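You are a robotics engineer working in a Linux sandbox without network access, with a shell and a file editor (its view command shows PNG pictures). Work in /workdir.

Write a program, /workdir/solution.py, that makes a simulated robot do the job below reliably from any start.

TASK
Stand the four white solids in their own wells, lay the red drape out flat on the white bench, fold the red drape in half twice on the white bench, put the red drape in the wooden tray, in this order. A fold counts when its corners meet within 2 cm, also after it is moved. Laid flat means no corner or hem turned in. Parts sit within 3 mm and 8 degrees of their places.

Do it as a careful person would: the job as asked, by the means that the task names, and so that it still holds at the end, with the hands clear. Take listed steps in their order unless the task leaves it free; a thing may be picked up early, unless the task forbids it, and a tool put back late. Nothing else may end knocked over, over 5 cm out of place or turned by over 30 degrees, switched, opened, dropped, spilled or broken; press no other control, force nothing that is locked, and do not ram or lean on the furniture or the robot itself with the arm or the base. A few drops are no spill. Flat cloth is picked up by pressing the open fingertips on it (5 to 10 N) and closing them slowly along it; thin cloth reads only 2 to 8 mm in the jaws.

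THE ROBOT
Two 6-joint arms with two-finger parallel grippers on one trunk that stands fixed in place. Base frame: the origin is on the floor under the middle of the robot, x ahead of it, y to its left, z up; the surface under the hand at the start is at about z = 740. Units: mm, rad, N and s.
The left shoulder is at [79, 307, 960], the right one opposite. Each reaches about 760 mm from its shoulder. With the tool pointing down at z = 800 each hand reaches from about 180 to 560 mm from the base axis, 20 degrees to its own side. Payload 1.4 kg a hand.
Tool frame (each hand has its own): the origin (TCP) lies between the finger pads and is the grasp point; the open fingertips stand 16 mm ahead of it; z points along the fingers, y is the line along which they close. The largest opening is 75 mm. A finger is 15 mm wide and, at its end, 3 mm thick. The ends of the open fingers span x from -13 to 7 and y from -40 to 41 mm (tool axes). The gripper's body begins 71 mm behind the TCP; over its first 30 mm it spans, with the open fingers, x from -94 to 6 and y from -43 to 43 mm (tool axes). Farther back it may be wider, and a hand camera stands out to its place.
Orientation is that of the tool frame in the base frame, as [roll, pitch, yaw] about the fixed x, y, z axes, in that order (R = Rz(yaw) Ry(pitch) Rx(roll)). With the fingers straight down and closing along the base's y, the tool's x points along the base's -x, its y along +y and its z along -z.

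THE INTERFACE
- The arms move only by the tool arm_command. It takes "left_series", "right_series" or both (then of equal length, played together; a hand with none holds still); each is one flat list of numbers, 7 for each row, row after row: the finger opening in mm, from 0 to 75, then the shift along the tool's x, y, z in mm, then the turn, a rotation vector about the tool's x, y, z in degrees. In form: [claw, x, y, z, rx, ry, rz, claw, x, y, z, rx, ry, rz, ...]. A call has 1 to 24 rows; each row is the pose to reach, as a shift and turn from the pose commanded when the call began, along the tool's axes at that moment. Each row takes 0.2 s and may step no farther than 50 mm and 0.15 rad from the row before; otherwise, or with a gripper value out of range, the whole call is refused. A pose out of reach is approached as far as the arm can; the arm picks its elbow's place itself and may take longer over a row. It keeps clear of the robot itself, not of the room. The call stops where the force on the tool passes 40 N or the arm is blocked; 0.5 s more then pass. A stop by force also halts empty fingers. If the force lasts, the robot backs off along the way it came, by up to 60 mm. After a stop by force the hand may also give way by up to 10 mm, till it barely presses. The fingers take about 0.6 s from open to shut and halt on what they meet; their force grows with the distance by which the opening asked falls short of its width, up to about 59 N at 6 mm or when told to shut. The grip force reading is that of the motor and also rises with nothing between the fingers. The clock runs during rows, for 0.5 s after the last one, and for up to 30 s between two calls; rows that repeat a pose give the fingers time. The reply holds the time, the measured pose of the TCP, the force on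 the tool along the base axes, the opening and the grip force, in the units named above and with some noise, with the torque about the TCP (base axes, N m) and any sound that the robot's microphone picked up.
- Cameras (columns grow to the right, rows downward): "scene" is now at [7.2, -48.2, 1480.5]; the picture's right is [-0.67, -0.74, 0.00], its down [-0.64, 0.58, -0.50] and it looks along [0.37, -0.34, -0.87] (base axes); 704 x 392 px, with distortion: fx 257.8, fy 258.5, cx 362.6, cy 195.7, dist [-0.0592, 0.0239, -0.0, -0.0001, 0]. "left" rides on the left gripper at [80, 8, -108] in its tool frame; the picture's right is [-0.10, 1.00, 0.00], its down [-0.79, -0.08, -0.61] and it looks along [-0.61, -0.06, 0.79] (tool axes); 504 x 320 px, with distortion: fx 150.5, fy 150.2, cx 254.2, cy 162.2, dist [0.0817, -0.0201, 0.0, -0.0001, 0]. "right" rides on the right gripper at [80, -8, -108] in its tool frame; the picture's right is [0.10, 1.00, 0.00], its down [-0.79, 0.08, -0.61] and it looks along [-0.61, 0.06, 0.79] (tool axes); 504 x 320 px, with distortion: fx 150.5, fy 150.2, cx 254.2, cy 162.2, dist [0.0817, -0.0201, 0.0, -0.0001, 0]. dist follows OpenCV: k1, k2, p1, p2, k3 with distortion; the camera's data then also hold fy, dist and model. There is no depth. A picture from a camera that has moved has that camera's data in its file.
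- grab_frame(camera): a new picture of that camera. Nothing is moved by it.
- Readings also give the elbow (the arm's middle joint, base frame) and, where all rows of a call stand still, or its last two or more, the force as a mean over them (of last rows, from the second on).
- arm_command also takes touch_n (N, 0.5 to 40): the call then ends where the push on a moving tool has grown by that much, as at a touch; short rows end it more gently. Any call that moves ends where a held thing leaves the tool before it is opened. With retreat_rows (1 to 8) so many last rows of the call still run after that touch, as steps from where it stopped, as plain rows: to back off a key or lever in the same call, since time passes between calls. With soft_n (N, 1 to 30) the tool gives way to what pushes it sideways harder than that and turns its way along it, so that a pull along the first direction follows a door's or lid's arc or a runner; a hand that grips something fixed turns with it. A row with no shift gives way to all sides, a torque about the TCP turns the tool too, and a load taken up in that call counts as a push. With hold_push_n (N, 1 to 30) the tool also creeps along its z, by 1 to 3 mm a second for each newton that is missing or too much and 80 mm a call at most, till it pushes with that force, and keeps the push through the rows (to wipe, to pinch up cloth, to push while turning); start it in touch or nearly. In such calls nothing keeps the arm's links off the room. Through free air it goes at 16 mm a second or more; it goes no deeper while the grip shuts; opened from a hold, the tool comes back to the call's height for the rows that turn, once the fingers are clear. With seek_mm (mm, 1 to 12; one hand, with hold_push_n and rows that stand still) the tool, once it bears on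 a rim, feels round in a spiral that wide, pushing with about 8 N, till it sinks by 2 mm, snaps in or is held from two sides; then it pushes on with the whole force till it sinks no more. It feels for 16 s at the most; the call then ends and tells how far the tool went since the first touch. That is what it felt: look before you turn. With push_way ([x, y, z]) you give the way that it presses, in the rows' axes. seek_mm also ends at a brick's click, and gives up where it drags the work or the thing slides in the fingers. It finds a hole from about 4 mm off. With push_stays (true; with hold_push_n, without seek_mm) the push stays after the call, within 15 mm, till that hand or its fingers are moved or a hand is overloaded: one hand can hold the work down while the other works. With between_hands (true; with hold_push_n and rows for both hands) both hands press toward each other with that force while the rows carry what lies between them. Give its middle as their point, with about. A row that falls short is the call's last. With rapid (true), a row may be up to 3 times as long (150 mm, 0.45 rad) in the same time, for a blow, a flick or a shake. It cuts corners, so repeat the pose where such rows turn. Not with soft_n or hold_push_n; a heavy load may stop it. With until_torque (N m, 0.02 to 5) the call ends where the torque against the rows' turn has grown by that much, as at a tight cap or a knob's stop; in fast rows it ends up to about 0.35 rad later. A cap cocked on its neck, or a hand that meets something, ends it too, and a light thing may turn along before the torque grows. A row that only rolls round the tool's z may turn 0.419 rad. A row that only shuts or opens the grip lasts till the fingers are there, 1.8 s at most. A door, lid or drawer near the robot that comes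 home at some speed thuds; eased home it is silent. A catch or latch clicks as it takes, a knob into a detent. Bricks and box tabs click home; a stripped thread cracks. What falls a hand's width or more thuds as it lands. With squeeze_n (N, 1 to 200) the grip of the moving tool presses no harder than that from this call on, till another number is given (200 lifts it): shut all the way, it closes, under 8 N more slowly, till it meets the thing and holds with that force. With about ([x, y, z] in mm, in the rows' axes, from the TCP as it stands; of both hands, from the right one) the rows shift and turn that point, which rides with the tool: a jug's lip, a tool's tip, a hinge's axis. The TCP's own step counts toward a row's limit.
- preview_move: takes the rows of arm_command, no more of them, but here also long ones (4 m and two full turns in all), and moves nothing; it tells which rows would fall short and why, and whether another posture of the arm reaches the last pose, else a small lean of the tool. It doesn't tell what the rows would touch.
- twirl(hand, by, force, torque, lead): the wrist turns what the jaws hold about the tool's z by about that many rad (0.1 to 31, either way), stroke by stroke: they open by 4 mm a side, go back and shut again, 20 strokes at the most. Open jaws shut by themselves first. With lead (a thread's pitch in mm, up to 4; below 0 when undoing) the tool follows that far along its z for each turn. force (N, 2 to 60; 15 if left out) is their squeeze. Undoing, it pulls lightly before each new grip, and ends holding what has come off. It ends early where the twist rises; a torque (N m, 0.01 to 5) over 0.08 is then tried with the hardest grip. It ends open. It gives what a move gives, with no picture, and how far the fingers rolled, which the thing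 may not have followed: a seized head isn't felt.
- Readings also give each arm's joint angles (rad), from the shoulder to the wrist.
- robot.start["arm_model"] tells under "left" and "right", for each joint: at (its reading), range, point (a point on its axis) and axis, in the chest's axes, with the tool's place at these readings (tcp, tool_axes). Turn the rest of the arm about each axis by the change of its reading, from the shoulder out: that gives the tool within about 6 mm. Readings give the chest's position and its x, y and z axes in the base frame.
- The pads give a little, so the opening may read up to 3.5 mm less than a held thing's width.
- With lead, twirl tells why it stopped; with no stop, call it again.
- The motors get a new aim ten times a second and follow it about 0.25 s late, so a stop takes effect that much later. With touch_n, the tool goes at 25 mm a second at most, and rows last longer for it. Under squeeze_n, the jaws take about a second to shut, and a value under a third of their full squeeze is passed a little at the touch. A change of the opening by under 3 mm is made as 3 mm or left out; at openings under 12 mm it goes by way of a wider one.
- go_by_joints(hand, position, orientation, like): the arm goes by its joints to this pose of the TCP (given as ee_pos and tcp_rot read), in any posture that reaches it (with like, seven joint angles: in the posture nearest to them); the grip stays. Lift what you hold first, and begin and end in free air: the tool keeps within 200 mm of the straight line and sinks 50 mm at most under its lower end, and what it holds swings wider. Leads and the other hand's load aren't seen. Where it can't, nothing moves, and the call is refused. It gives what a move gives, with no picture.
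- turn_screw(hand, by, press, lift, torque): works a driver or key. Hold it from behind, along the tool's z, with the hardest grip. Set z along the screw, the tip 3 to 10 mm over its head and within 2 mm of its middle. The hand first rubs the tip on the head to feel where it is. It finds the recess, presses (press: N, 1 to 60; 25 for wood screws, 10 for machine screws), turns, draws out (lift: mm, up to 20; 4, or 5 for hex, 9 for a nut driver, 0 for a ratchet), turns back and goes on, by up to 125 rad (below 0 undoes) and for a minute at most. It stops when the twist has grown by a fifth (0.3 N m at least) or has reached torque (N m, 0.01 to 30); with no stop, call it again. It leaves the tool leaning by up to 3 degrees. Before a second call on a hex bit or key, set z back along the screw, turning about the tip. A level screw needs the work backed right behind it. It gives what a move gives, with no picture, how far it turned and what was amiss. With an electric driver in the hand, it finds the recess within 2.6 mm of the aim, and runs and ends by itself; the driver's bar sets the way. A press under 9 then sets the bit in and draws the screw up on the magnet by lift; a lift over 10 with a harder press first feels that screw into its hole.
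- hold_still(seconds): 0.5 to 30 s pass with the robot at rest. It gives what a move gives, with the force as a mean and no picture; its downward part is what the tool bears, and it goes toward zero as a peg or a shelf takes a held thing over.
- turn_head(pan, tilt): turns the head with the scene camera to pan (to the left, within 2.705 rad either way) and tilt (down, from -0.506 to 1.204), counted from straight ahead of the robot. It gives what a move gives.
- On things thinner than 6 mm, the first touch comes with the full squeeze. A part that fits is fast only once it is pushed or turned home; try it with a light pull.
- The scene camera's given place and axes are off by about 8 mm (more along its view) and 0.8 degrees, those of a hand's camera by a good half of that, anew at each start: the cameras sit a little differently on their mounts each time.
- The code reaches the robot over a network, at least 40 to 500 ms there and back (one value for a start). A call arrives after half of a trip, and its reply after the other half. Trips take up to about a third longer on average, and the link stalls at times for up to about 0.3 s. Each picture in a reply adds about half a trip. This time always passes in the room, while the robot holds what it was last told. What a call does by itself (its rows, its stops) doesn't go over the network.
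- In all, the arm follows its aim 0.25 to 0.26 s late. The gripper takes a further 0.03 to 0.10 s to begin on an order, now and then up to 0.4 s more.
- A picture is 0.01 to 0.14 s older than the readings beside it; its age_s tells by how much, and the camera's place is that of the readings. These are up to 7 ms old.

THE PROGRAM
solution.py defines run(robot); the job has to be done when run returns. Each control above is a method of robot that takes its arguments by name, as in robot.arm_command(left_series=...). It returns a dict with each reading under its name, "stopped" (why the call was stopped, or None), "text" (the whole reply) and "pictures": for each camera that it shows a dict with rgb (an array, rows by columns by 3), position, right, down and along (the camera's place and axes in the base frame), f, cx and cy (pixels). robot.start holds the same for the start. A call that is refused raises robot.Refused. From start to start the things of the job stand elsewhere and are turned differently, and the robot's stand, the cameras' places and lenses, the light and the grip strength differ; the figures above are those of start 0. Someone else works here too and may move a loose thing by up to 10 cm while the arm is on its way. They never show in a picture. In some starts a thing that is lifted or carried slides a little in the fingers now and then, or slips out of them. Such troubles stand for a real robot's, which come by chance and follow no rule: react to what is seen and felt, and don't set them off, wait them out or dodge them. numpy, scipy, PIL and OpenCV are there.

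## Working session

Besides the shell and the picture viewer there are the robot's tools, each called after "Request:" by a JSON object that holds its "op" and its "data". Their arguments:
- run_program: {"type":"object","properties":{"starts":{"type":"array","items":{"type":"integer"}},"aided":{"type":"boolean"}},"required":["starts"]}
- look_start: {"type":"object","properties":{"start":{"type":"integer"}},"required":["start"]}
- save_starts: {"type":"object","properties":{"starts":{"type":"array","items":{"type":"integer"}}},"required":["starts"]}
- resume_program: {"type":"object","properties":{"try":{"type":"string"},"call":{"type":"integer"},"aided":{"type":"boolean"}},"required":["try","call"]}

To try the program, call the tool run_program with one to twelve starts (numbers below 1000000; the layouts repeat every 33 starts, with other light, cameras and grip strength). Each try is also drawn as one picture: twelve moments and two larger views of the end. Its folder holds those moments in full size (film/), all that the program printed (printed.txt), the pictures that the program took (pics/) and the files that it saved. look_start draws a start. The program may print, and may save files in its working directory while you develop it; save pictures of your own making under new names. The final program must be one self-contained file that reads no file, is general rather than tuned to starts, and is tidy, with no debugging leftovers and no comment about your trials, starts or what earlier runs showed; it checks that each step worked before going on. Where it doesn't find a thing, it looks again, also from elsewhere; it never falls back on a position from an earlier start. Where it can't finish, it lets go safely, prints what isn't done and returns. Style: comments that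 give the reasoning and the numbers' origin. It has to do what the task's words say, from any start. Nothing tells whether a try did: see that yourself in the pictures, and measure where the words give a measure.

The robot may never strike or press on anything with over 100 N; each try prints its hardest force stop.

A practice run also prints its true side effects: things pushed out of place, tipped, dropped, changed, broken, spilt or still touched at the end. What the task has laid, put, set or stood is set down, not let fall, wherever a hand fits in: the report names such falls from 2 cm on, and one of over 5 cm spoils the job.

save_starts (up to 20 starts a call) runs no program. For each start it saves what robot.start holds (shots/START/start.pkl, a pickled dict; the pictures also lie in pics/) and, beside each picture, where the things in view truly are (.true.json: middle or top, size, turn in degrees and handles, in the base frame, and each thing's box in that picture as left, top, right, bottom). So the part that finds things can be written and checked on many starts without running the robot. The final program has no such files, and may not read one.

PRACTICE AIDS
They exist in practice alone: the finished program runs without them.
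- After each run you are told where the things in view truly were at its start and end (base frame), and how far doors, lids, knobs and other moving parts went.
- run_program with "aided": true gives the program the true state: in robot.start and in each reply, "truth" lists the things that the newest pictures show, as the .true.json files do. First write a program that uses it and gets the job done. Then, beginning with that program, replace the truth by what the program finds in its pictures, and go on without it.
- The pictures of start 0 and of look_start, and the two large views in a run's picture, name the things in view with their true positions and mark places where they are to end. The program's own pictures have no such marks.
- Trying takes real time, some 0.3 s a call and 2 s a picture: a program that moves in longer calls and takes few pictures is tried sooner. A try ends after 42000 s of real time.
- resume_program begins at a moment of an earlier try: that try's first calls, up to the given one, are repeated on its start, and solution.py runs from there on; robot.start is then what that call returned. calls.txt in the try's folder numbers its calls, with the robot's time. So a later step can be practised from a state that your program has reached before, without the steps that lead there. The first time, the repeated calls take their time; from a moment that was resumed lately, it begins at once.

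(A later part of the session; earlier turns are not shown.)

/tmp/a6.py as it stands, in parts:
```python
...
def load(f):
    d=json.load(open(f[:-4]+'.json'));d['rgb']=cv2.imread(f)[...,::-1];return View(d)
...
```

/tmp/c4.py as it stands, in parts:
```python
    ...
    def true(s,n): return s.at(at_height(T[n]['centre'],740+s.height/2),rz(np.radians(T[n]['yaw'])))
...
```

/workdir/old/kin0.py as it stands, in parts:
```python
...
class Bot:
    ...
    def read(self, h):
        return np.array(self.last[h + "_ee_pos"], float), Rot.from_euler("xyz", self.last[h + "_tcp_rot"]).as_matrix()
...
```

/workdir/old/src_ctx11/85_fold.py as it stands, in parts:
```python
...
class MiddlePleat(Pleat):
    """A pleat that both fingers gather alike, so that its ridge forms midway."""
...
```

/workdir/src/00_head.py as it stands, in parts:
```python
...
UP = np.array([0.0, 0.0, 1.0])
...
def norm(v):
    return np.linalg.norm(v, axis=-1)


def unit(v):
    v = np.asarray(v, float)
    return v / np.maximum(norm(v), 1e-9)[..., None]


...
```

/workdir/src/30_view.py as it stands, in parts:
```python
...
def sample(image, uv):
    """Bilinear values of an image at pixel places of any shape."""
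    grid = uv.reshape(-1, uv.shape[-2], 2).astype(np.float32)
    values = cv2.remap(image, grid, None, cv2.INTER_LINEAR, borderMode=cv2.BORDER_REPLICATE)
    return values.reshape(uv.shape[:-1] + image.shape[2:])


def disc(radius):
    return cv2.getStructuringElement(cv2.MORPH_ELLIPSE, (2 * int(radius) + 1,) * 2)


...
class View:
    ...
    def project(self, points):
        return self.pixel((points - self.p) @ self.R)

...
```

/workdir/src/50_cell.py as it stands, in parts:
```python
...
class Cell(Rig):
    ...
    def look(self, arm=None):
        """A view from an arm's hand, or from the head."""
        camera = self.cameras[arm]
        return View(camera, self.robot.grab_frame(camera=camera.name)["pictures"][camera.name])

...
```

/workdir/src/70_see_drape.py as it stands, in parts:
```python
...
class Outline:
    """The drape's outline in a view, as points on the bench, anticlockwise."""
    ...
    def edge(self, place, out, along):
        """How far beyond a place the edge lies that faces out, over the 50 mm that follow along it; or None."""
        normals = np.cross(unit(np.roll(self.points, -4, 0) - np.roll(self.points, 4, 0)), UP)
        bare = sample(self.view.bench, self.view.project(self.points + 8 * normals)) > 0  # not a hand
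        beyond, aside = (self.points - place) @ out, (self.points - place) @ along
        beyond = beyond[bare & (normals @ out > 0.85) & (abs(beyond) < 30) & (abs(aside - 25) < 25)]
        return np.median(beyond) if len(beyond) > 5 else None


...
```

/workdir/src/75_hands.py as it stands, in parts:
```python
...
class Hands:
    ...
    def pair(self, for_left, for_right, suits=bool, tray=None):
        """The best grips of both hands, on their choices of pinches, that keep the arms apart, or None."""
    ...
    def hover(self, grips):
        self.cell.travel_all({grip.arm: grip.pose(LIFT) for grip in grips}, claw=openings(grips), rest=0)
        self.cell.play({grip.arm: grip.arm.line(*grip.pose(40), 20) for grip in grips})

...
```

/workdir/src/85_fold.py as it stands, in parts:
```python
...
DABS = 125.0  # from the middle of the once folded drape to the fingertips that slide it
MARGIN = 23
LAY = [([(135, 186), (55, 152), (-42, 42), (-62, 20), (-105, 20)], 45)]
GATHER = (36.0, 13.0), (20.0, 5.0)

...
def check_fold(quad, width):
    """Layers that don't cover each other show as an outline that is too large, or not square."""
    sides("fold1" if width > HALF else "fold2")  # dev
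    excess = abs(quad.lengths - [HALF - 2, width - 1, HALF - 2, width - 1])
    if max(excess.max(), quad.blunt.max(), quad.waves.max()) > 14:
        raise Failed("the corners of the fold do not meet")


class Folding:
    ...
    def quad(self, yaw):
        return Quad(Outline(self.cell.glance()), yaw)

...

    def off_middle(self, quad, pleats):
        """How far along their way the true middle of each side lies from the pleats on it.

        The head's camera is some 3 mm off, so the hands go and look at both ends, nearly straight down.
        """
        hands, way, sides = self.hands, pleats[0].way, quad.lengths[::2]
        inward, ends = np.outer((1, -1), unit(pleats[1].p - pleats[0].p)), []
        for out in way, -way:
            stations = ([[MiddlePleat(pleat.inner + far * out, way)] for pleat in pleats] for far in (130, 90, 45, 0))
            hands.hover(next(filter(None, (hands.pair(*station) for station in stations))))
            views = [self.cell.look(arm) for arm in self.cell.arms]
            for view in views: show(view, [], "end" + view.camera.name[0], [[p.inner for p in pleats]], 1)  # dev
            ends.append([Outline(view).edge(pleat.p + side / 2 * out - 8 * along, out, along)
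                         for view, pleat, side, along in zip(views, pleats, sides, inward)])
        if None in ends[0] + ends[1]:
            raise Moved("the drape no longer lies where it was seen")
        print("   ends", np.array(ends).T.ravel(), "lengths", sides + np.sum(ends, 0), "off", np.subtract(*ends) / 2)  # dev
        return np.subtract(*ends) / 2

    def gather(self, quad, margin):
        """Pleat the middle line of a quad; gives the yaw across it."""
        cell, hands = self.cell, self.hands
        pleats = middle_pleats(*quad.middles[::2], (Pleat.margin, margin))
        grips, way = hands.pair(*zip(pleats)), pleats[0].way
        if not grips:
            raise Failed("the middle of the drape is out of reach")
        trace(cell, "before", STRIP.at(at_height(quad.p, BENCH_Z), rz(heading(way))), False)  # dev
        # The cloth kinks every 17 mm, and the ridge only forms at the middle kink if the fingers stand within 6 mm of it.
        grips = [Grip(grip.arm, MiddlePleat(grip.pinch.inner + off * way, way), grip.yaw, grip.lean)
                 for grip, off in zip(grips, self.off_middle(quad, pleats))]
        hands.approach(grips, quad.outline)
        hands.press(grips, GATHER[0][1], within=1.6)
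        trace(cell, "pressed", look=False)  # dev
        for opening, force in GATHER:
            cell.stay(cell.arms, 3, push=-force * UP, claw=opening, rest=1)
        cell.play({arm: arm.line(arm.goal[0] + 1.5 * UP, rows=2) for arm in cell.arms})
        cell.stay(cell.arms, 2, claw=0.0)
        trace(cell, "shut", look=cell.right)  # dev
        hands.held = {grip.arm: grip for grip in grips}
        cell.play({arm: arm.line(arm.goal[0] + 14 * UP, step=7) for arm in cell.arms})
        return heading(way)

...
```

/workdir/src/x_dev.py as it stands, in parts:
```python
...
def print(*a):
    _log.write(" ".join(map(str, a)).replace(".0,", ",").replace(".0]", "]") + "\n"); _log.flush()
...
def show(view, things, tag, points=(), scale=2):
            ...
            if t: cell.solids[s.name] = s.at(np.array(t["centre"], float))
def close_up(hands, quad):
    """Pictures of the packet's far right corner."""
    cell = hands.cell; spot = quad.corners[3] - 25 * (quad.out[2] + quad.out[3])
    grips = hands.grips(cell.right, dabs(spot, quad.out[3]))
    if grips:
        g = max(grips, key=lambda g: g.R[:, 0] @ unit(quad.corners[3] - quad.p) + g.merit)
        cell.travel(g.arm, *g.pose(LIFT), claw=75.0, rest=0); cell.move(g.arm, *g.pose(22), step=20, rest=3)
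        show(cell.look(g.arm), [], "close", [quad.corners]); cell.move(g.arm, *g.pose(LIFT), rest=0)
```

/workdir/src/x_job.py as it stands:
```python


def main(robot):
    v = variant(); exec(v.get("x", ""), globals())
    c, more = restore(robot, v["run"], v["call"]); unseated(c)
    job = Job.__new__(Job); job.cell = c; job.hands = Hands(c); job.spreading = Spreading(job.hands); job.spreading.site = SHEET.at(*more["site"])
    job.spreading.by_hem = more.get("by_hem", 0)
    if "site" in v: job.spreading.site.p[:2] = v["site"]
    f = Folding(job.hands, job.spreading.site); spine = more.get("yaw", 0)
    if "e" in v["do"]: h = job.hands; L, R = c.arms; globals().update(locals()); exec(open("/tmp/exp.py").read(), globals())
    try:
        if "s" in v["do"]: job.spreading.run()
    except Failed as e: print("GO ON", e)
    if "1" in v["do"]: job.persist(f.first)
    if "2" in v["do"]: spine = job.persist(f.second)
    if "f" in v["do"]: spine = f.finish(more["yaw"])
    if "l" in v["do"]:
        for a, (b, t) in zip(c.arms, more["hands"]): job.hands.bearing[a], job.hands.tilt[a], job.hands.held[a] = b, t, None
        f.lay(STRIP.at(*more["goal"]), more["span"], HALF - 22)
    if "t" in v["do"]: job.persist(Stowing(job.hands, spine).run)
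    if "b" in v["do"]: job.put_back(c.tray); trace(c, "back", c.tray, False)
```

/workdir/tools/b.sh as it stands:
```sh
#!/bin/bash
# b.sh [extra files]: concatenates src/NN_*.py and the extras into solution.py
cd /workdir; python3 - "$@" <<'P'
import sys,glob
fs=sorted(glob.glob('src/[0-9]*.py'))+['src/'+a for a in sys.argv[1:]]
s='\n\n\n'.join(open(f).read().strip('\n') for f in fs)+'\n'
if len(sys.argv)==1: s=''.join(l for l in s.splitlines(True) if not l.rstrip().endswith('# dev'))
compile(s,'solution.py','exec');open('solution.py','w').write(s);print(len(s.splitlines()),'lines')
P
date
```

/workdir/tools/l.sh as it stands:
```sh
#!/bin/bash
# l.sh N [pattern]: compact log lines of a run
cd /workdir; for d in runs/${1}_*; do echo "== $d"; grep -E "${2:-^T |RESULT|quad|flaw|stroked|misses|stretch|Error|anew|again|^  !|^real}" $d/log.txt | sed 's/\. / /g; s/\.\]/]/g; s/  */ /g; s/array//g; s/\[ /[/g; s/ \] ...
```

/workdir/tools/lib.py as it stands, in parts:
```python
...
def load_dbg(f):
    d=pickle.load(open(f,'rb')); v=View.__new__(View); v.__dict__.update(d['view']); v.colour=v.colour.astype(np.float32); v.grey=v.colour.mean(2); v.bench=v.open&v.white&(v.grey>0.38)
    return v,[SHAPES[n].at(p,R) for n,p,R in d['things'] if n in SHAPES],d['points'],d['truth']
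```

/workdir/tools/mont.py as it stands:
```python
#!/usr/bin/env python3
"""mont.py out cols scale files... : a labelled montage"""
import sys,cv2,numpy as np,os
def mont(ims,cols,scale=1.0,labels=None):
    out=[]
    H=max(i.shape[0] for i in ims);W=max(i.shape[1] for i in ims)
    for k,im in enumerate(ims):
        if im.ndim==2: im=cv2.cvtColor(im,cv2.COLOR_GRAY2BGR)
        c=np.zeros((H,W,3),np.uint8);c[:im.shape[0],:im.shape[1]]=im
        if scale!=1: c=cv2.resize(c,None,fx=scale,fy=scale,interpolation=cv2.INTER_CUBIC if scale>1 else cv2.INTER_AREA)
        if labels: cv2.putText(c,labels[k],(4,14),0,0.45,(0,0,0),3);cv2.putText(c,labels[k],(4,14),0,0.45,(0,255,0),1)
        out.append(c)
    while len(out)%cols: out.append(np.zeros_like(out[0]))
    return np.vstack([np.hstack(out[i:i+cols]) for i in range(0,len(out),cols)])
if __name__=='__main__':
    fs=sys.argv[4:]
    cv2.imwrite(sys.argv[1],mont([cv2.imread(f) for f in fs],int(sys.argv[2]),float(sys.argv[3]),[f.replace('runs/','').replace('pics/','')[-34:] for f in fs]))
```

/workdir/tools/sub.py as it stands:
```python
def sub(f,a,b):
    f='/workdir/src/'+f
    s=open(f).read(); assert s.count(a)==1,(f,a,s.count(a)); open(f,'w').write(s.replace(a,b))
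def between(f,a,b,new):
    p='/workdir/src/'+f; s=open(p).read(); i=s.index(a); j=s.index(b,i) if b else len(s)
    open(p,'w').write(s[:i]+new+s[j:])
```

```bash
cd /workdir; tools/l.sh 150 '^T |RESULT|quad|flaw|ends|pulled|misses|stretch|Error|anew|again|^real|run up|line [0-9]|Failed'
```

```text
== runs/150_start0
 quad [407.7 -293.6] len [376.9 390.1 376.5 388.3] blunt [4.7 4.5 8.7 0.8] waves [4.2 5.7 3.2 6.3] area 0.952
 flaw 1.24 [546.2 537]
R spread 542 z [1 2 1 1] top 16.0 open 0.96 call 171 real 2
 stretch 308 278
 run up 310 room -30
 run up 290 room -16
 run up 270 room -2
 run up 250 room 12
T hang x 288,260,243,238 y 210,115,-129,-169 z 40,306,291,10 top 353 tip 245,135,349 w1.9 tip 250,-132,336 w1.9 
T set x 355,16,25,340 y 182,154,-167,-210 z 1,11,9,1 top 30 tip 38,126,6 w1.9 tip 30,-128,1 w1.9 
T opened x 326,-64,-63,322 y 190,183,-201,-206 z 1,19,9,1 top 19 tip -22,148,9 w58.1 tip -25,-150,3 w57.4 
 quad [409.6 -297.4] len [391.5 389.8 384.3 390.7] blunt [3.9 4 1.7 3.4] waves [2.5 1.4 3.6 4.5] area 0.981
 flaw 0.71 [553.4 547.1]
R spread 554 z [1 3 8 1] top 10.0 open 0.99 call 202 real 286
 pulled 20 [-0.5 -3.6 4.1] [-1.3 3.5 -1]
 quad [410 -297.6] len [388.6 390.5 384.8 389.8] blunt [3.8 5 1.8 2.9] waves [3 1.8 3.2 5.7] area 0.979
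T before x 191,-199,-189,198 y 203,189,-201,-191 z 1,3,13,1 top 13 tip -469,767,224 w0.0 tip -441,-200,225 w0.0 
Looking again: the drape no longer lies where it was seen.
 quad [410 -297.7] len [389.2 390.5 384 390.4] blunt [3.9 4.2 2 2.1] waves [2.8 1.6 3.3 5] area 0.980
T before x 191,-199,-189,198 y 204,189,-201,-190 z 1,3,13,1 top 13 
Looking again: the drape no longer lies where it was seen.
 quad [410 -297.7] len [388.9 390.6 384.2 390.4] blunt [3.7 4.9 1.5 2.4] waves [2.6 1.9 2.9 5.2] area 0.980
T before x 191,-199,-189,198 y 203,189,-201,-191 z 1,3,13,1 top 13 
Looking again: the drape no longer lies where it was seen.
 File "solution.py", line 3136, in run
 File "solution.py", line 3221, in main
 File "solution.py", line 3040, in persist
 raise Failed("the drape could not be gripped")
<run_path>.Failed: the drape could not be gripped
real 429 cpu 4
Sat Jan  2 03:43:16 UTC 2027
```

```bash
cd /workdir; ls runs/150_start0/*end*.jpg | head -4; python3 tools/mont.py v/a.png 2 1.2 $(ls runs/150_start0/*end*.jpg | head -4); cat tools/lib.py; sed -n 1,150p src/30_view.py
```

```text
runs/150_start0/dbg_221_endl.jpg
runs/150_start0/dbg_221_endr.jpg
runs/150_start0/dbg_225_endl.jpg
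runs/150_start0/dbg_225_endr.jpg
"""Loads the src modules for offline work."""
import glob,pickle,sys,json,time
sys.path.insert(0,'/workdir/tools')
from mont import mont
for _f in sorted(glob.glob('/workdir/src/[0-9]*.py')): exec(compile(open(_f).read(),_f,'exec'))
np.set_printoptions(precision=2,suppress=True,linewidth=170)
def bgr(v,scale=1):
    im=(np.clip(v.colour[...,::-1]*215,0,255)).astype(np.uint8)
    return cv2.resize(im,None,fx=scale,fy=scale,interpolation=cv2.INTER_CUBIC) if scale!=1 else im.copy()
def dots(im,uv,scale=1,col=(0,255,0),r=1):
    for u in np.asarray(uv).reshape(-1,2):
        if abs(u).max()<5000: cv2.circle(im,tuple(int(round(16*((x+.5)*scale-.5))) for x in u),int(16*r),col,-1,cv2.LINE_AA,4)
    return im
def load_survey(f):
    st,out=pickle.load(open(f,'rb'))
    arms={h:Arm(h,st) for h in SIDE};cams={h:Camera(h,st,arms.get(h)) for h in ('scene','left','right')}
    V=[];T={t['name']:t for t in st['truth']}
    for o in out:
        if o['cam'] in arms: arms[o['cam']].drag=o['drag'];arms[o['cam']].width=75
        V.append(View(cams[o['cam']],o['pic']));T.update(o['truth'])
    return V,T,arms,cams

SHAPES={s.name:s for s in (CUBE,HEXAGON,CYLINDER,BALL,HOLDER,TRAY,BOARD)}
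def show(*a,**k): pass
def miss(*a): return ''
def load_dbg(f):
    d=pickle.load(open(f,'rb')); v=View.__new__(View); v.__dict__.update(d['view']); v.colour=v.colour.astype(np.float32); v.grey=v.colour.mean(2); v.bench=v.open&v.white&(v.grey>0.38)
    return v,[SHAPES[n].at(p,R) for n,p,R in d['things'] if n in SHAPES],d['points'],d['truth']
# ------------------------------------------------------------------ pictures

BRIGHTER = np.array([1.0, 1.0, 1.0]) / 3
LESS_WARM = np.array([-1.0, 0.0, 1.0])
# The outline of a finger as its own hand's camera sees it, from the root of
# the pad over the tip to the back: tool x, y outward from the pad, tool z.
FINGER = np.array([[-43.9, 0.0, -38.0], [-7.6, 0.0, 16.2], [6.5, 0.0, 16.0],
                   [6.5, 1.8, 16.0], [8.5, 5.6, -14.7], [10.6, 17.8, -50.0]])


def sample(image, uv):
    """Bilinear values of an image at pixel places of any shape."""
    grid = uv.reshape(-1, uv.shape[-2], 2).astype(np.float32)
    values = cv2.remap(image, grid, None, cv2.INTER_LINEAR, borderMode=cv2.BORDER_REPLICATE)
    return values.reshape(uv.shape[:-1] + image.shape[2:])


def disc(radius):
    return cv2.getStructuringElement(cv2.MORPH_ELLIPSE, (2 * int(radius) + 1,) * 2)


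def fill_hull(mask, uv):
    cv2.fillConvexPoly(mask, cv2.convexHull(np.round(uv * 16).astype(np.int32)), 1, shift=4)


def given_place(picture):
    axes = np.array([picture["right"], picture["down"], picture["along"]], float).T
    return np.array(picture["position"], float), Rotation.from_matrix(axes).as_matrix()


class Camera:
    """A camera, and how far it sits off the place that is given for it."""

    def __init__(self, name, start, arm=None):
        self.name, self.arm = name, arm
        self.error = np.zeros(6)  # shift and turn in its own axes
        if arm:
            p, R = given_place(start["pictures"][name])
            self.mount = np.array([80.0, -8.0 * SIDE[name], -108.0]), arm.read[1].T @ R
            # Its pictures' places differ from the arm's readings by a constant.
            self.bias = p - arm.read[0] - arm.read[1] @ self.mount[0]

    def set_error(self, error):
        self.error = error

    def corrected(self, p, R):
        return p + R @ self.error[:3], R @ turn_matrix(self.error[3:])


class View:
    """A picture, balanced so that the bench is white, and where it was taken."""

    def __init__(self, camera, picture):
        self.camera, self.given = camera, given_place(picture)
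        self.focal = np.float32([picture["f"], picture.get("fy", picture["f"])])
        self.centre = np.float32([picture["cx"], picture["cy"]])
        self.k1, self.k2 = map(float, picture.get("dist", (0, 0))[:2])
        arm = camera.arm
        if arm:
            R = self.given[1] @ camera.mount[1].T
            p = self.given[0] - camera.bias - R @ camera.mount[0]
            self.q = inverse(arm.hand, p, R) - GEAR_PLAY * arm.drag
            self.width = arm.width
        self.locate()

        rgb = cv2.GaussianBlur(np.asarray(picture["rgb"], np.float32), (0, 0), 0.6)
        pixels = rgb[::4, ::4].reshape(-1, 3)
        pixels = pixels[pixels.max(1) < 250]  # clipped ones have lost their colour cast
        self.colour = rgb / np.median(pixels[pixels.min(1) >= np.percentile(pixels.min(1), 75)], 0)
        self.grey = self.colour.mean(2)
        r, g, b = np.log(cv2.GaussianBlur(self.colour, (0, 0), 0.7) + 0.04).transpose(2, 0, 1)
        # Log colour ratios: the holder and tray are yellower than floor, door and drape.
        self.wood = (r - b > 0.45) & (g - b > 0.22) & (r - g < 0.6)
        self.red = (r - g > 0.4) & (g - b < 0.2) & ~self.wood
        self.pale = self.wood | (r - b > 0.22) & (g - b > 0.42 * (r - b))  # glare leaves wood only its hue
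        self.blue = b - r > 0.25
        self.white = (abs(r - b) < 0.25) & (r - g < 0.2) & (self.grey > 0.2)
        self.mask_robot()
        self.bench = self.open & self.white & (self.grey > 0.38)  # shadows are lighter than that, the hands darker
        self.evidence = {}

    def locate(self):
        """Place the view by the present calibration."""
        arm = self.camera.arm
        if arm:
            p, R = self.tool = arm.tool(self.q + arm.offset)
            shift, turn = self.camera.corrected(*self.camera.mount)
            self.p, self.R = p + R @ shift, R @ turn
        else:
            self.p, self.R = self.camera.corrected(*self.given)

    def mask_robot(self):
        """Set self.open: 1 where neither the own hand nor the robot's plate is in the way."""
        hidden = np.zeros(self.grey.shape, np.uint8)
        if self.camera.arm:
            finger = np.vstack([FINGER, [[11, 21, -68], [-70, 0, -68], [-70, 21, -68]]]) + [0, self.width / 2, 0]
            body = np.array(list(itertools.product((-94, 10), (-50, 50), (-58, -100))))
            for part in (finger, finger * [1, -1, 1], body):
                fill_hull(hidden, self.project(self.tool[0] + part @ self.tool[1].T))
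        else:
            corners = np.array(list(itertools.product((-1, 1), repeat=3)))
            fill_hull(hidden, self.project(PLATE_CENTRE + corners * PLATE_HALF))
        hidden[[0, -1]] = hidden[:, [0, -1]] = 1
        self.open = 1 - cv2.dilate(hidden, disc(3))

    def mask_arm(self, arm):
        """Take an arm out of the open part of a scene view."""
        hidden, ring = np.zeros_like(self.open), np.array([level(angle) for angle in np.arange(8) * np.pi / 4])
        for centre, radius in zip(arm_balls(arm.hand, arm.q), LINK_RADII):
            fill_hull(hidden, self.project(centre + (radius + 15) * ring @ self.R.T))
        self.open &= 1 - hidden

    def stretch(self, x):
        r2 = np.minimum(x[..., :1] ** 2 + x[..., 1:] ** 2, 4.0)
        return 1 + r2 * (self.k1 + self.k2 * r2)

    def pixel(self, local):
        x = local[..., :2] / np.maximum(local[..., 2:], 1)
        return x * self.stretch(x) * self.focal + self.centre

    def project(self, points):
        return self.pixel((points - self.p) @ self.R)

    def on_plane(self, uv, z):
        x = bent = (np.asarray(uv, float) - self.centre) / self.focal
        for _ in range(12):
            x = bent / self.stretch(x)
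        ray = np.concatenate([x, np.ones_like(x[..., :1])], -1) @ self.R.T
        return self.p + ray * (z - self.p[2]) / np.minimum(ray[..., 2:], -1e-3)

    def normals(self, points, along, out):
        """Pixels of edge points, and there the picture's normals on the side of out."""
        uv, ahead, beside = self.project(np.array([points, points + along, points + out]))
        normal = unit((ahead - uv)[:, ::-1] * [1, -1])
        return uv, normal * np.where(((beside - uv) * normal).sum(1) < 0, -1, 1)[:, None]

    def seek_edges(self, uv, normal, contrast, reach):
        """Distance along each normal to the best edge within reach pixels, and its strength.

        contrast is the colour change expected along the normal; None takes any.
        """
        steps = np.arange(-reach - 1, reach + 1.01, 0.5)
        profile = sample(self.colour, uv[:, None] + steps[:, None] * normal[:, None])
        slope = profile[:, 2:] - profile[:, :-2]
        slope = norm(slope) / 3 ** 0.5 if contrast is None else slope @ contrast
        before, here, after, steps = slope[:, :-2], slope[:, 1:-1], slope[:, 2:], steps[2:-2]
        peaks = np.where((here >= before) & (here >= after), here, 0)
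        best = np.arange(len(uv)), np.argmax(peaks * np.exp(-(steps / reach) ** 2), 1)
        lean = (after - before)[best] / np.maximum((2 * here - before - after)[best], 1e-6)
        return steps[best[1]] + 0.25 * np.clip(lean, -1, 1), peaks[best]
```

View /workdir/v/a.png

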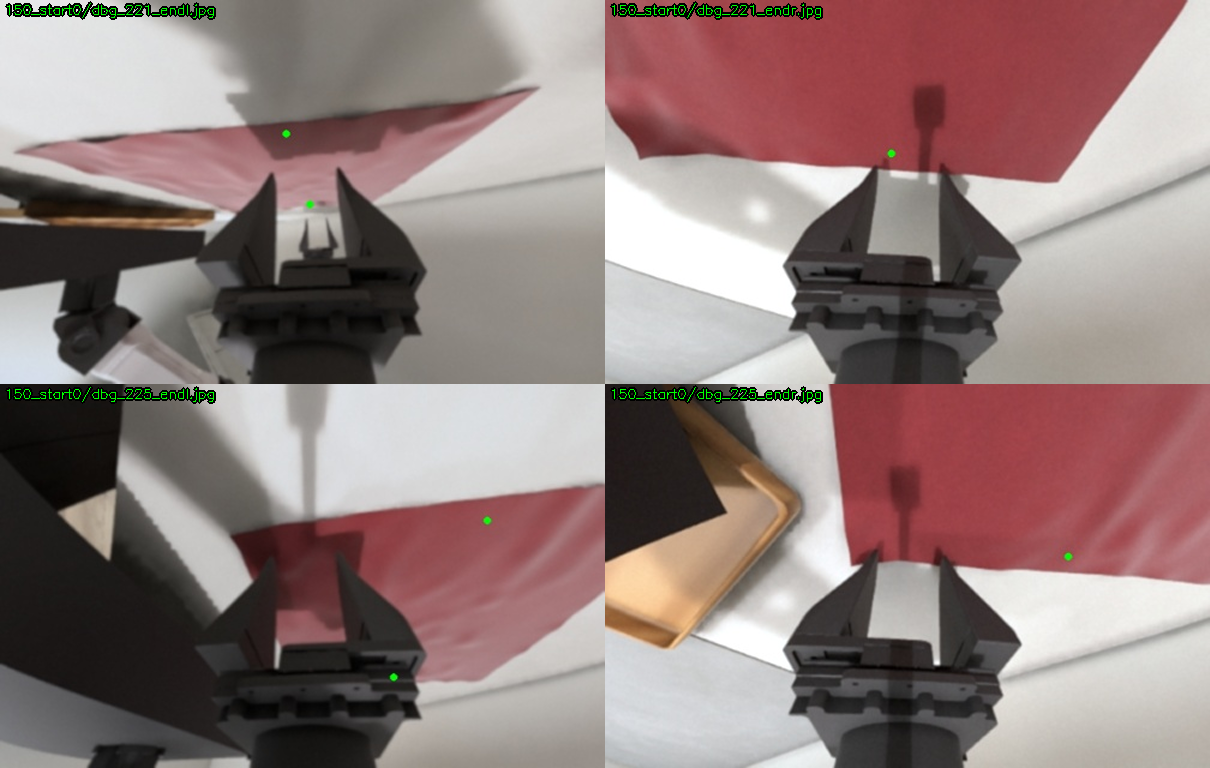

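```bash
cd /workdir; cat src/40_calib.py; sed -n 1,135p src/50_cell.py
```

```text
# --------------------------------------------------------------- calibration
# The joints read up to 3 degrees off and the cameras sit off their mounts.
# Both are solved for together from the edges of the holder, the tray and the
# fingers, seen from several sides. The spreads are those of the specification.

ARM_SPREAD = np.array([*np.radians([0.4, 0.6, 0.5, 2.5, 2.0, 2.0]), 4, 3, 6, *np.radians([0.3, 0.6, 0.1])])
HAND_CAMERA_SPREAD = np.array([3.0, 3.0, 5.0, *np.radians([0.4] * 3)])
SCENE_CAMERA_SPREAD = np.array([5.0, 5.0, 9.0, *np.radians([0.7] * 3)])
PLACE_SPREAD = np.array([30.0, 30.0, 0.3])  # of a thing's x, y and yaw before it is fitted


class Match:
    """Edge points of a thing (of the fingers, for None) paired with edges in a view."""

    def __init__(self, view, thing, edges, contrast, reach, shift=0.0):
        self.view, self.thing = view, thing
        p, R = (thing.p, thing.R) if thing else view.tool
        points, along, out = edges @ R.T
        uv, normal = view.normals(p + points, along, out)
        uv += shift
        distance, strength = view.seek_edges(uv, normal, contrast, reach)
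        found = uv + distance[:, None] * normal
        if thing is None:
            good = sample(view.grey, found - 2.5 * normal) < 0.42
        else:
            good = sample(view.open, found) > 0
            if contrast is LESS_WARM:
                good &= sample(np.uint8(view.pale), found - 2.5 * normal) > 0
                good &= sample(np.uint8(view.wood | view.red), found + 3.5 * normal) == 0
            else:
                good &= sample(np.uint8(view.pale), found) > 0
        good &= strength > 0.02
        self.points, self.found, self.normal = edges[0][good], found[good], normal[good]

    def misses(self):
        """Pixels from each point to its edge."""
        p, R = (self.thing.p, self.thing.R) if self.thing else self.view.tool
        return ((self.view.project(p + self.points @ R.T) - self.found) * self.normal).sum(1)


def finger_edges(width):
    rows = []
    for i, count, out in ((0, 10, -1), (1, 2, -1), (3, 4, 1), (4, 10, 1)):
        side = FINGER[i + 1] - FINGER[i]
        rows += [(FINGER[i] + t * side + [0, width / 2, 0], unit(side), (0, out, 0))
                 for t in (np.arange(count) + 0.7) / (count + 0.4)]
    edges = np.array(rows).transpose(1, 0, 2)
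    return np.hstack([edges, edges * [1, -1, 1]])


def wood_matches(view, thing, reach, shift=0.0):
    """Matches of a wooden thing's outline and, once it is nearly in place, of its wells."""
    matches = [Match(view, thing, thing.edges(view.p, True), LESS_WARM, reach, shift)]
    if thing.name == HOLDER.name and reach <= 3:
        matches.append(Match(view, thing, WELL_RIMS, BRIGHTER, reach, shift))
    return matches


def outline_shift(view, thing, span=30):
    """The shift in pixels that lays a wooden thing's outline on the wood in a view."""
    points, along, out = thing.edges(view.p, True) @ thing.R.T
    uv, normal = view.normals(thing.p + points, along, out)
    shifts = np.mgrid[-span:span + 1:1.5, -span:span + 1:1.5].reshape(2, -1).T
    wood = cv2.GaussianBlur(np.float32(view.wood), (0, 0), 1.5)
    other = cv2.GaussianBlur(np.float32(view.open & ~view.wood & ~view.red), (0, 0), 1.5)
    moved = uv + shifts[:, None]
    score = (sample(wood, moved - 3 * normal) * sample(other, moved + 3 * normal)).mean(1)
    return shifts[np.argmax(score - 0.002 * norm(shifts))]


def adjust(matches, things, cameras, noise):
    """Fit the things' places and the errors of the cameras and their arms to the matches."""
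    origins = [(thing.p, thing.R) for thing in things]
    unknowns = [(c, HAND_CAMERA_SPREAD if c.arm else SCENE_CAMERA_SPREAD) for c in cameras]
    unknowns += [(c.arm, ARM_SPREAD) for c in cameras if c.arm]
    cuts = np.cumsum([3 * len(things)] + [len(spread) for _, spread in unknowns])
    views = {match.view for match in matches if match.view.camera in cameras}
    # The points of one match share their errors: together they count as 12 at most.
    weights = np.concatenate([np.full(len(m.points), min(1, (12 / max(len(m.points), 1)) ** 0.5))
                              for m in matches])

    def residuals(x):
        places, *errors = np.split(x, cuts)
        for (owner, spread), error in zip(unknowns, errors):
            owner.set_error(error * spread)
        for thing, (p, R), (dx, dy, turn) in zip(things, origins, places.reshape(-1, 3) * PLACE_SPREAD):
            thing.p, thing.R = p + [dx, dy, 0], R @ rz(turn)
        for view in views:
            view.locate()
        misses = np.concatenate([match.misses() for match in matches]) / noise
        return np.concatenate([weights * np.sign(misses) * np.sqrt(2 * np.log1p(misses ** 2 / 2)), x])

    start = np.concatenate([np.zeros(cuts[0])] + [owner.error / spread for owner, spread in unknowns])
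    residuals(least_squares(residuals, start, ftol=1e-3).x)


def calibrate(views, things):
    """Solve for the errors of all cameras and arms and for the places of the wooden things."""
    cameras = list({view.camera.name: view.camera for view in views}.values())
    hand_views = [view for view in views if view.camera.arm]

    def fingers(reach):
        return [Match(view, None, finger_edges(min(view.width, OPEN)), BRIGHTER, reach)
                for view in hand_views]

    for reach in (16, 8, 4):
        adjust(fingers(reach), [], cameras, reach / 6)
    near = [(view, thing) for view in views for thing in things
            if not view.camera.arm or norm(thing.p - view.p) < 520]
    for reach in (5, 6, 4, 3, 2, 2):
        matches = fingers(3)
        for view, thing in near:
            shift = outline_shift(view, thing) if reach == 5 and view.camera.arm else 0.0
            matches += wood_matches(view, thing, reach, shift)
        matches = [match for match in matches if len(match.points) >= 15]
        adjust(matches, things, cameras, 6.0 if reach == 5 else reach / 5)
    return matches
# ------------------------------------------------------------------- survey

LEANS = sorted(np.radians(np.arange(-55, 56, 5)), key=abs)
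EASY = 0.25  # the least ease at which a grip is tried


def find_bench(views, middle, yaws):
    """The bench's top, searched for round a guess of its middle."""
    cells = np.mgrid[-90:91:5, -210:211:5, 0:1].reshape(3, -1).T
    best = -np.inf, None
    for yaw in yaws:
        bench, shifts = BENCH.at(at_height(middle, BENCH.p[2]), rz(yaw)), cells @ rz(yaw).T
        scores = solid_score(bench, views, shifts=shifts, blur=1.2)
        if scores.max() > best[0]:
            best = scores.max(), bench.at(bench.p + shifts[scores.argmax()])
    return fit_solid(best[1], views, spread=(15, 15, 0, 0, 0, 0.05), reaches=(2, 2))


def find_furnishing(view):
    """The holder, the tray and the board in a scene view; None for what it doesn't show."""
    wood, bare = (from_above(view, m, HOLDER.p[2]) for m in (view.wood, view.white & (view.grey > 0.45)))
    holder, holder_seen = find_square(HOLDER, wood - bare, bare - 2 * wood)
    wood[holder.gap(MAP + holder.p * UP) < 30] = 0
    tray, tray_seen = find_square(TRAY, wood - bare / 2, -wood)
    blue = from_above(view, view.blue, BOARD.p[2])
    board, board_seen = find_square(BOARD, blue, -blue)
    # The robot may hide most of the tray, and the solids half of the board.
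    return (holder if holder_seen > 0.5 else None, tray if tray_seen > 0.04 else None,
            board if board_seen > 0.15 else None)


def find_heap(view):
    """A box round the drape, as an obstacle; None if the view doesn't show it."""
    red = np.uint8(from_above(view, view.red, BENCH_Z + 15) > 0.5)
    count, labels, stats, _ = cv2.connectedComponentsWithStats(cv2.morphologyEx(red, cv2.MORPH_OPEN, disc(3)))
    if count < 2:
        return None
    cells = MAP[labels == 1 + stats[1:, cv2.CC_STAT_AREA].argmax()]
    middle, (across, length), angle = cv2.minAreaRect(cells[:, :2].copy())
    # Its skirts are low, so the box is a little smaller than its outline.
    box = Prism("drape", 4, 0.85 * across, 65.0, top=65.0, length=0.85 * length)
    return box.at(at_height(middle, box.rest_z), rz(np.radians(angle)))


def room_round(thing, others):
    """The least gap, seen from above, between a thing and the others; below zero where they overlap."""
    def beyond(a, b):
        return (((b.place(b.corners) - a.p) @ a.R @ a.faces.T).min(0) - a.depths).max()

    return min(max(beyond(thing, other), beyond(other, thing)) for other in others)


def spread_out(arm, poses, count):
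    """So many of the poses, as unlike in their joint angles as can be, in a short order."""
    joints = np.array([arm.joints(*pose) for pose in poses]).reshape(-1, 6)
    weighted = joints * [1.5, 1, 1, 1, 1, 0.7]
    chosen = [0][:len(poses)]
    while len(chosen) < min(count, len(poses)):
        chosen.append(norm(weighted[:, None] - weighted[chosen]).min(1).argmax())
    return [poses[i] for i in sorted(chosen, key=lambda i: joints[i, 5], reverse=arm.aim[5] > 0)]


class Handle:
    """A grip on the holder or the tray: the fingertips' place and the hand's yaw in the thing's axes."""

    def __init__(self, point, yaw, width):
        self.point, self.yaw, self.width, self.opening = point, yaw, width, width + 24

    def pose(self, thing, lean):
        R = tool_turn(thing.yaw + self.yaw, lean)
        return thing.place(self.point) - TIP * R[2, 2] * UP, R


class Cell(Rig):
    """The robot with its cameras, and what it knows of the bench."""

    def __init__(self, robot):
        super().__init__(robot)
        self.cameras = {arm: Camera(arm.hand, robot.start, arm) for arm in self.arms}
        self.cameras[None] = Camera("scene", robot.start)
        self.holder = self.tray = self.board = self.bench = self.heap = None
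        self.solids, self.seated, self.vacated = {}, set(), []
        self.homes = {}  # where the things stood that have been shifted out of the way
        self.first_glance = None
        self.chance = np.random.default_rng(0)

    def look(self, arm=None):
        """A view from an arm's hand, or from the head."""
        camera = self.cameras[arm]
        return View(camera, self.robot.grab_frame(camera=camera.name)["pictures"][camera.name])

    def wall_gap(self, centres, radii):
        """Clearance of balls from the bench's back edge, where the wall is."""
        return (self.bench.across / 2 - (centres - self.bench.p) @ self.bench.R[:, 0] - radii).min()

    def edge_gap(self, points):
        """How far points lie inside the bench's outline."""
        return (self.bench.depths - (points - self.bench.p) @ self.bench.R @ self.bench.faces.T).min(-1)

    def nearest_arm(self, p):
        return min(self.arms, key=lambda arm: norm(p - arm.shoulder))

    def obstacles(self, but=None):
        things = [self.holder, self.tray, self.board, self.heap, *self.solids.values()]
        return [thing for thing in things if thing and (not but or thing.name != but.name)]

    def ease(self, arm, p, R, balls, obstacles):
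        """The least margin of a pose and of the way up from it: 0 for none, near 1 for ample."""
        if R[2, 2] > -0.4 or norm(p - arm.shoulder) > 780:
            return -9.0
        margin = arm.leeway(p, R) / 0.2
        if margin > 0:
            centres, radii = p + balls[:, :3] @ R.T, balls[:, 3]
            # The farther back on the hand, the less exactly its place is known.
            ample = 6 + 0.08 * norm(balls[:, :3])
            margin = min(1.0, margin, arm.leeway(p + LIFT * UP, R) / 0.2, self.wall_gap(centres, radii) / 40,
                         ((centres[:, 2] - BENCH_Z - radii) / ample).min())
            for thing in obstacles:
                gap = ((thing.gap(centres) - radii) / ample).min()
                margin = min(margin, 0.8 + gap / 5 if thing is self.heap else gap)  # the drape may be brushed
        # Of equals, take an upright hand with its wrist little rolled.
        return margin - 0.3 * (1 + R[2, 2]) - 0.02 * abs(arm.joints(p, R)[5])

    def viewpoints(self, arm, target, nearest, count):
        """Poses in free air that show target above the fingertips, from as near as the arm gets."""
        azimuth, poses = heading(target - arm.shoulder), []
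        for distance in np.linspace(nearest, 480, 1500):
            lean, slant, roll, aside, more = self.chance.uniform(
                [-0.15, -0.45, -1.5, -0.2, 0], [0.75, 0.45, 1.5, 0.2, 70])
            R = rz(azimuth) @ ry(-lean) @ rx(slant) @ tool_turn(roll)
            p = target - R @ ((distance + more) * unit([-0.29, aside, 1]) + self.cameras[arm].mount[0])
            centres, radii = p + OPEN_HAND[:, :3] @ R.T, OPEN_HAND[:, 3]
            if ((centres[:, 2] - radii).min() > CLEAR_Z and self.wall_gap(centres, radii) > 90
                    and arm.leeway(p, R) > 0.1):
                poses.append((p, R))
```

```bash
cd /workdir; cat > /tmp/t.py <<'E'
exec(open('/workdir/tools/lib.py').read())
for f in sorted(glob.glob('runs/150_start0/dbg_22[15]_end*.pkl'))+glob.glob('runs/150_start0/dbg_202_spread.pkl'):
    v,_,pts,T=load_dbg(f); o=np.array(T['red drape']['own_corners'],float); O=Outline(v)
    print(f[-12:],'cam',v.p-[0,0,740])
    for i,c in enumerate(o):
        out=np.array([1,0,0])*np.sign(c[0]-410); along=np.array([0,-1,0])*np.sign(c[1]+300)
        if norm(c-v.p)>330 and 'end' in f: continue
        P=O.points; n=np.cross(unit(np.roll(P,-4,0)-np.roll(P,4,0)),UP); op=sample(cv2.erode(v.open,disc(2)),v.project(P))>0
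        b,a=(P-c)@out,(P-c)@along; k=op&(n@out>.85)&(abs(b)<30)
        print('  ',c,[ (round(float(np.median(b[k&(abs(a-m)<10)]*out[0])),1) if (k&(abs(a-m)<10)).any() else None) for m in (10,30,50,70,90)])
E
python3 /tmp/t.py
```

```text
221_endl.pkl cam [468.    18.24  86.24]
   [ 607. -100.  741.] [None, None, None, None, None]
   [ 217. -103.  743.] [None, None, None, None, None]
221_endr.pkl cam [ 443.11 -402.86  162.25]
   [ 215. -493.  753.] [-7.3, -8.1, None, None, None]
   [ 602. -494.  741.] [-2.9, -2.4, -3.4, -2.3, -1.5]
225_endl.pkl cam [293.23 -26.41 155.27]
   [ 217. -103.  743.] [-1.0, -0.9, -1.1, None, None]
225_endr.pkl cam [ 268.36 -394.82  163.79]
   [ 215. -493.  753.] [-2.5, -3.4, -2.0, -1.1, -0.0]
2_spread.pkl cam [  3.3  -46.64 742.27]
   [ 607. -100.  741.] [1.9, 2.7, 3.0, 3.1, 2.3]
   [ 217. -102.  743.] [0.8, 0.7, 2.3, 0.7, 0.8]
   [ 215. -492.  748.] [-2.1, -3.8, -3.4, -1.3, -0.8]
   [ 602. -494.  741.] [-2.8, -2.0, -2.4, -1.2, -0.1]
```

```bash
cd /workdir; cat > /tmp/e.py <<'E'
exec(open('/workdir/tools/sub.py').read())
between('85_fold.py','    def off_middle(','    def gather(','''    def off_middle(self, quad, pleats):
        """How far along their way the true middle of each side lies from the pleats on it.

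        The head's camera and a hand disagree by some 3 mm, so each hand also looks at the ends of its side.
        """
        hands, way = self.hands, pleats[0].way
        inward, offs, shifts = np.outer((1, -1), unit(pleats[1].p - pleats[0].p)), np.zeros(2), ([], [])
        for sign in 1, -1:
            hands.hover(hands.pair(*([MiddlePleat(pleat.inner + sign * far * way, way, far / 200) for far in (100, 50, 0)]
                                     for pleat in pleats)))
            for i, arm in enumerate(self.cell.arms):
                view, end = self.cell.look(arm), pleats[i].p + sign * quad.lengths[2 * i] / 2 * way - 8 * inward[i]
                show(view, [], "end" + view.camera.name[0], [[end]], 1)  # dev
                afar, near = (outline.edge(end, sign * way, inward[i]) for outline in (quad.outline, Outline(view)))
                offs[i] += sign * (afar or 0) / 2
                # A slanting view takes an edge that stands up for one that lies farther off.
                if near is not None and unit(view.p - end)[2] > 0.6:
                    shifts[i].append(sign * (near - (afar or 0)))
        print("   ends", offs, *map(np.array, shifts))  # dev
        return offs + [np.mean(shift or 0) for shift in shifts]

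''')
sub('70_see_drape.py','''        bare = sample(self.view.bench, self.view.project(self.points + 8 * normals)) > 0  # not a hand
''','''        bare = sample(self.view.open, self.view.project(self.points + 3 * normals)) > 0
''')
E
python3 /tmp/e.py; tools/b.sh x_dev.py x_job.py; ls runs/150_start0/keep*; echo 'run="150_start0",call=202,do="s12",x="ROUNDS=2;LIMIT=1000"' > /tmp/variants; sed -n 135,289p src/50_cell.py; grep -n "" runs/150_start0/calls.txt | sed -n 195,206p | cut -c1-100
```

```text
3230 lines
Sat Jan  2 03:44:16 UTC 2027
runs/150_start0/keep_171.pkl
runs/150_start0/keep_202.pkl
                poses.append((p, R))
                if len(poses) == 5 * count:
                    break
        return spread_out(arm, poses, count)

    def inspect(self, arm, target, nearest, count):
        """Views of target from several sides."""
        views = []
        self.park([other for other in self.arms if other is not arm])
        for pose in self.viewpoints(arm, target, nearest, count):
            try:
                self.travel(arm, *pose, claw=OPEN, rest=3)
            except Stopped as trouble:
                print(f"Looking from where the {arm.hand} arm stopped: {trouble}")
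            views.append(self.look(arm))
        return views

    def overview(self):
        """Scene views, with the head turned if need be, till holder, tray and board are found."""
        pan, tilt = self.robot.start["head pan, tilt"]
        views, things = [], [None] * 3
        for turn in (0.0, 0.45, -0.45):
            if turn:
                self.note(self.robot.turn_head(pan=pan + turn, tilt=tilt))
            views.append(self.look())
            things = [old or new for old, new in zip(things, find_furnishing(views[-1]))]
            if all(things):
                self.holder, self.tray, self.board = things
                return views
        raise Failed("the holder, the tray and the parts board are not all to be seen")

    def survey(self):
        """Find the furnishing and calibrate the cameras and arms on it."""
        self.park(self.arms)
        views = self.overview()
        self.holder = with_wells_turned_right(self.holder, views)
        # The board and the tray stand toward the bench's two ends, along its front.
        back = heading(self.board.p - self.tray.p) - np.pi / 2
        self.bench = find_bench(views, (self.board.p + self.tray.p) / 2 + 190 * level(back),
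                                back + np.radians(np.arange(-22, 22)))
        for arm in self.arms:
            arm.wall = self.bench.R[:, 0], self.bench.R[:, 0] @ self.bench.p + self.bench.across / 2
        for arm in (self.right, self.left):
            targets = sorted([(self.holder.p, 230), (self.tray.p, 340)],
                             key=lambda target: norm(target[0] - arm.shoulder))
            for target, count in zip(targets, (5, 4)):
                views += self.inspect(arm, *target, count)
        calibrate(views, [self.holder, self.tray])
        self.bench = find_bench(views, self.bench.p, self.bench.yaw + np.radians([-1, 0, 1]))
        self.first_glance = self.glance()

    def refind(self, thing, view, hiding=()):
        """Take the holder's or the tray's pose from a view, if that shows it."""
        seated = [self.solids[name] for name in self.seated]
        found = refind_wood(thing, view, seated + list(hiding))
        if found:
            self.note_moved(thing, found)
        return bool(found)

    def note_moved(self, thing, to):
        for name in self.seated if thing is self.holder else ():
            self.solids[name] = self.solids[name].within(thing.p, thing.R).carried_by(to.p, to.R)
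        thing.p, thing.R = to.p, to.R

    def glance(self):
        """A view from the head with the arms out of the way; notes what has been moved."""
        self.park(self.arms)
        view = self.look()
        for arm in self.arms:
            view.mask_arm(arm)
        self.heap = find_heap(view)
        for thing in (self.holder, self.tray):
            found = refind_wood(thing, view, [self.solids[name] for name in self.seated])
            if found and norm(found.p - thing.p) > 12:
                self.note_moved(thing, found)
        return view

    def neighbours(self, thing):
        """What stays where it is when the holder or the tray is shifted."""
        return [other for other in self.obstacles(but=thing) if thing.gap(at_height(other.p, thing.p[2])) > 0]

    def handles(self, thing):
        """Where the holder or the tray can be gripped, in its own axes: fingertip place, yaw, width."""
        sides = np.arange(4) * np.pi / 2
        if thing is self.tray:
            walls = [(rz(side) @ [along, 137, -2], side, 5.0) for side in sides for along in range(-105, 106, 35)]
        else:
            # The wall between an empty well and the outside, or a seated solid that can't turn in its well.
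            walls = [(centre + rz(side) @ [0, 29, -10], side, 16.0)
                     for name, (centre, _) in WELLS.items() if name not in self.seated
                     for side in sides if centre @ rz(side)[:, 1] > 0]
            walls += [(WELLS[shape.name][0] + 10 * UP, yaw, shape.across)
                      for shape in (CUBE, HEXAGON) if shape.name in self.seated
                      for yaw in np.arange(shape.sides // 2) * 2 * np.pi / shape.sides]
        return [Handle(point, yaw + flip, width) for point, yaw, width in walls for flip in (0, np.pi)]

    def shift_plan(self, thing, goal):
        """The ease, arm, handle and lean of the easiest way to slide the holder or the tray to goal."""
        best, fixed = (-np.inf,), self.neighbours(thing)
        for arm, handle in itertools.product(self.arms, self.handles(thing)):
            balls = hand_balls(handle.opening)
            balls = balls[balls[:, 2] < 0]  # the fingertips go into the thing
            near = [other for other in self.obstacles() if other is thing or other.gap(thing.place(handle.point)) > 0]
            lever = norm(np.cross(thing.R @ handle.point, unit(goal.p - thing.p)))
            for lean in LEANS:
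                ease = np.inf
                for body, obstacles in ((thing, near), (goal, fixed), (goal.at((thing.p + goal.p) / 2), fixed)):
                    if ease > best[0]:
                        ease = min(ease, self.ease(arm, *handle.pose(body, lean), balls, obstacles) - lever / 600)
                best = max(best, (ease, arm, handle, lean), key=first)
        return best

    def shift(self, thing, goal):
        """Slide the holder or the tray along the bench to goal."""
        self.homes.setdefault(thing.name, thing.at(thing.p))
        # Far out, the soft arm cannot make small corrections, so less is asked with each try.
        for within in (12, 16, 24, 32, 38):
            if norm(thing.p - goal.p) < within and abs(wrap(thing.yaw - goal.yaw)) < 0.15:
                return
            ease, arm, handle, lean = self.shift_plan(thing, goal)
            print("shift", thing.name, (goal.p - thing.p)[:2], round(np.degrees(wrap(goal.yaw - thing.yaw))), "%.2f" % ease, arm.hand, handle.point, handle.width, round(np.degrees(lean)), "call", SPY[0].calls)  # dev
            if ease < -0.1:
                break
            try:
                self.slide(thing, goal, arm, handle, lean)
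            except Stopped as trouble:
                print(f"Shifting the {thing.name} was stopped: {trouble}")
                self.let_go([arm], handle.opening)
                self.glance()
        raise Failed(f"the {thing.name} could not be shifted")

    def slide(self, thing, goal, arm, handle, lean):
        """One try at shifting; it ends early if the thing is not where it was."""
        self.park([other for other in self.arms if other is not arm])
        self.travel(arm, *handle.pose(thing.raised(LIFT), lean), claw=handle.opening, rest=3)
        before = thing.p
        if not self.refind(thing, self.look(arm)) or norm(thing.p - before) > 20:
            self.refind(thing, self.glance())
            if norm(thing.p - before) > 12:
                return
            self.travel(arm, *handle.pose(thing.raised(LIFT), lean), rest=0)
        self.move(arm, *handle.pose(thing.raised(28), lean), step=15)
        self.settle([arm])
        self.move(arm, *handle.pose(thing, lean), step=6, rest=1)
        self.stay([arm], 4, claw=0.0)
        print("   width", arm.width)  # dev
        if abs(arm.width - handle.width) < 3 + 0.3 * handle.width:
            held = thing.within(*arm.pose)
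            self.move(arm, *handle.pose(goal.raised(1), lean), step=8)
            self.settle([arm], within=6)
            if arm.width > handle.width / 4:
                self.note_moved(thing, goal.at(at_height(held.carried_by(*arm.pose).p, thing.p[2])))
        self.let_go([arm], handle.opening - 8)
        if not self.refind(thing, self.look(arm)):
            self.refind(thing, self.glance())
195:195 491.4 s arm_command
196:196 494.1 s arm_command
197:197 496.0 s arm_command
198:198 497.3 s arm_command
199:199 499.6 s arm_command
200:200 505.4 s arm_command
201:201 507.8 s arm_command
202:202 508.2 s grab_frame
203:203 514.3 s arm_command
204:204 516.4 s arm_command
205:205 518.3 s arm_command
206:206 520.2 s arm_command
```

```bash
cd /workdir; cat > /tmp/e.py <<'E'
exec(open('/workdir/tools/sub.py').read())
sub('85_fold.py','''                afar, near = (outline.edge(end, sign * way, inward[i]) for outline in (quad.outline, Outline(view)))
                offs[i] += sign * (afar or 0) / 2
                # A slanting view takes an edge that stands up for one that lies farther off.
                if near is not None and unit(view.p - end)[2] > 0.6:
                    shifts[i].append(sign * (near - (afar or 0)))
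''','''                afar = quad.outline.edge(end, sign * way, inward[i]) or 0.0
                offs[i] += sign * afar / 2
                # A slanting view takes an edge that stands up for one that lies farther off.
                if unit(view.p - end)[2] > 0.6 and view.red.mean() > 0.05:
                    near = Outline(view).edge(end, sign * way, inward[i])
                    shifts[i].extend([] if near is None else [sign * (near - afar)])
''')
sub('85_fold.py','quad.waves.max()) > 14:','quad.waves.max()) > CHECK:')
sub('85_fold.py','MARGIN = 23\n','MARGIN = 23\nCHECK = 14\n')
sub('x_dev.py','''def close_up(hands, quad):
''','''def close_up(hands, quad):
    try: close_up1(hands, quad)
    except Exception as e: print("close_up", repr(e))
def close_up1(hands, quad):
''')
E
python3 /tmp/e.py; cat src/x_drape.py; cat /tmp/bystart; cat tools/r.sh; python3 - <<'E'
import pickle,glob,json
for s in range(33):
    try:
        st=pickle.load(open('/workdir/shots/%d/start.pkl'%s,'rb'))
        T={}
        for f in glob.glob('/workdir/shots/%d/pics/*.true.json'%s):
            d=json.load(open(f)); d=d if isinstance(d,list) else d.get('things',d)
            for t in d: T[t['name']]=t
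        print(s,[ (t.get('turn') or t.get('turned') or t.get('yaw')) for n,t in T.items() if 'bench' in n],end='; ')
    except Exception as e: print(s,repr(e)[:60])
E
```

```text
def main(robot):
    globals().update(ATTEMPTS=1, ROUNDS=6, LIMIT=1900)
    exec(dict(l.split(" ", 1) for l in open("/tmp/bystart").read().strip().split("\n")).get(str(START), ""), globals())
    job = Job(robot); job.seating.run = job.seating.finish = lambda: unseated(job.cell); job.put_back = lambda thing: None
    try: job.run()
    finally: print("DONE", job.done, "calls", robot.calls)
0 pass
#!/bin/bash
# r.sh N... : outcome lines of runs
cd /workdir; for n in "$@"; do for d in runs/${n}_*; do echo "== $d lays $(grep -c '   stretch' $d/log.txt) strokes $(grep -c '   ironed' $d/log.txt) looks $(grep -c '^DRAPE spread' $d/log.txt)"; grep -E "^RESULT|^real|Error|again|anew|Giving|Letting|^  !|^DONE|does not|Putting" $d/log.txt | sed 's/RESULT //; s/\. / /g; s/\.\]/]/g; s/  */ /g; s/; the commanded.*//' | cut -c1-140; done; done; date
0 [45.0]; 1 []; 2 [90.0]; 3 [90.0]; 4 [45.0]; 5 [90.0]; 6 [90.0]; 7 [45.0]; 8 []; 9 [90.0]; 10 [90.0]; 11 [90.0]; 12 [45.0]; 13 []; 14 []; 15 []; 16 [45.0]; 17 [90.0]; 18 [90.0]; 19 [90.0]; 20 [45.0]; 21 [90.0]; 22 [90.0]; 23 [90.0]; 24 [45.0]; 25 [90.0]; 26 [90.0]; 27 [90.0]; 28 []; 29 [90.0]; 30 [45.0]; 31 [90.0]; 32 [90.0]; 
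```

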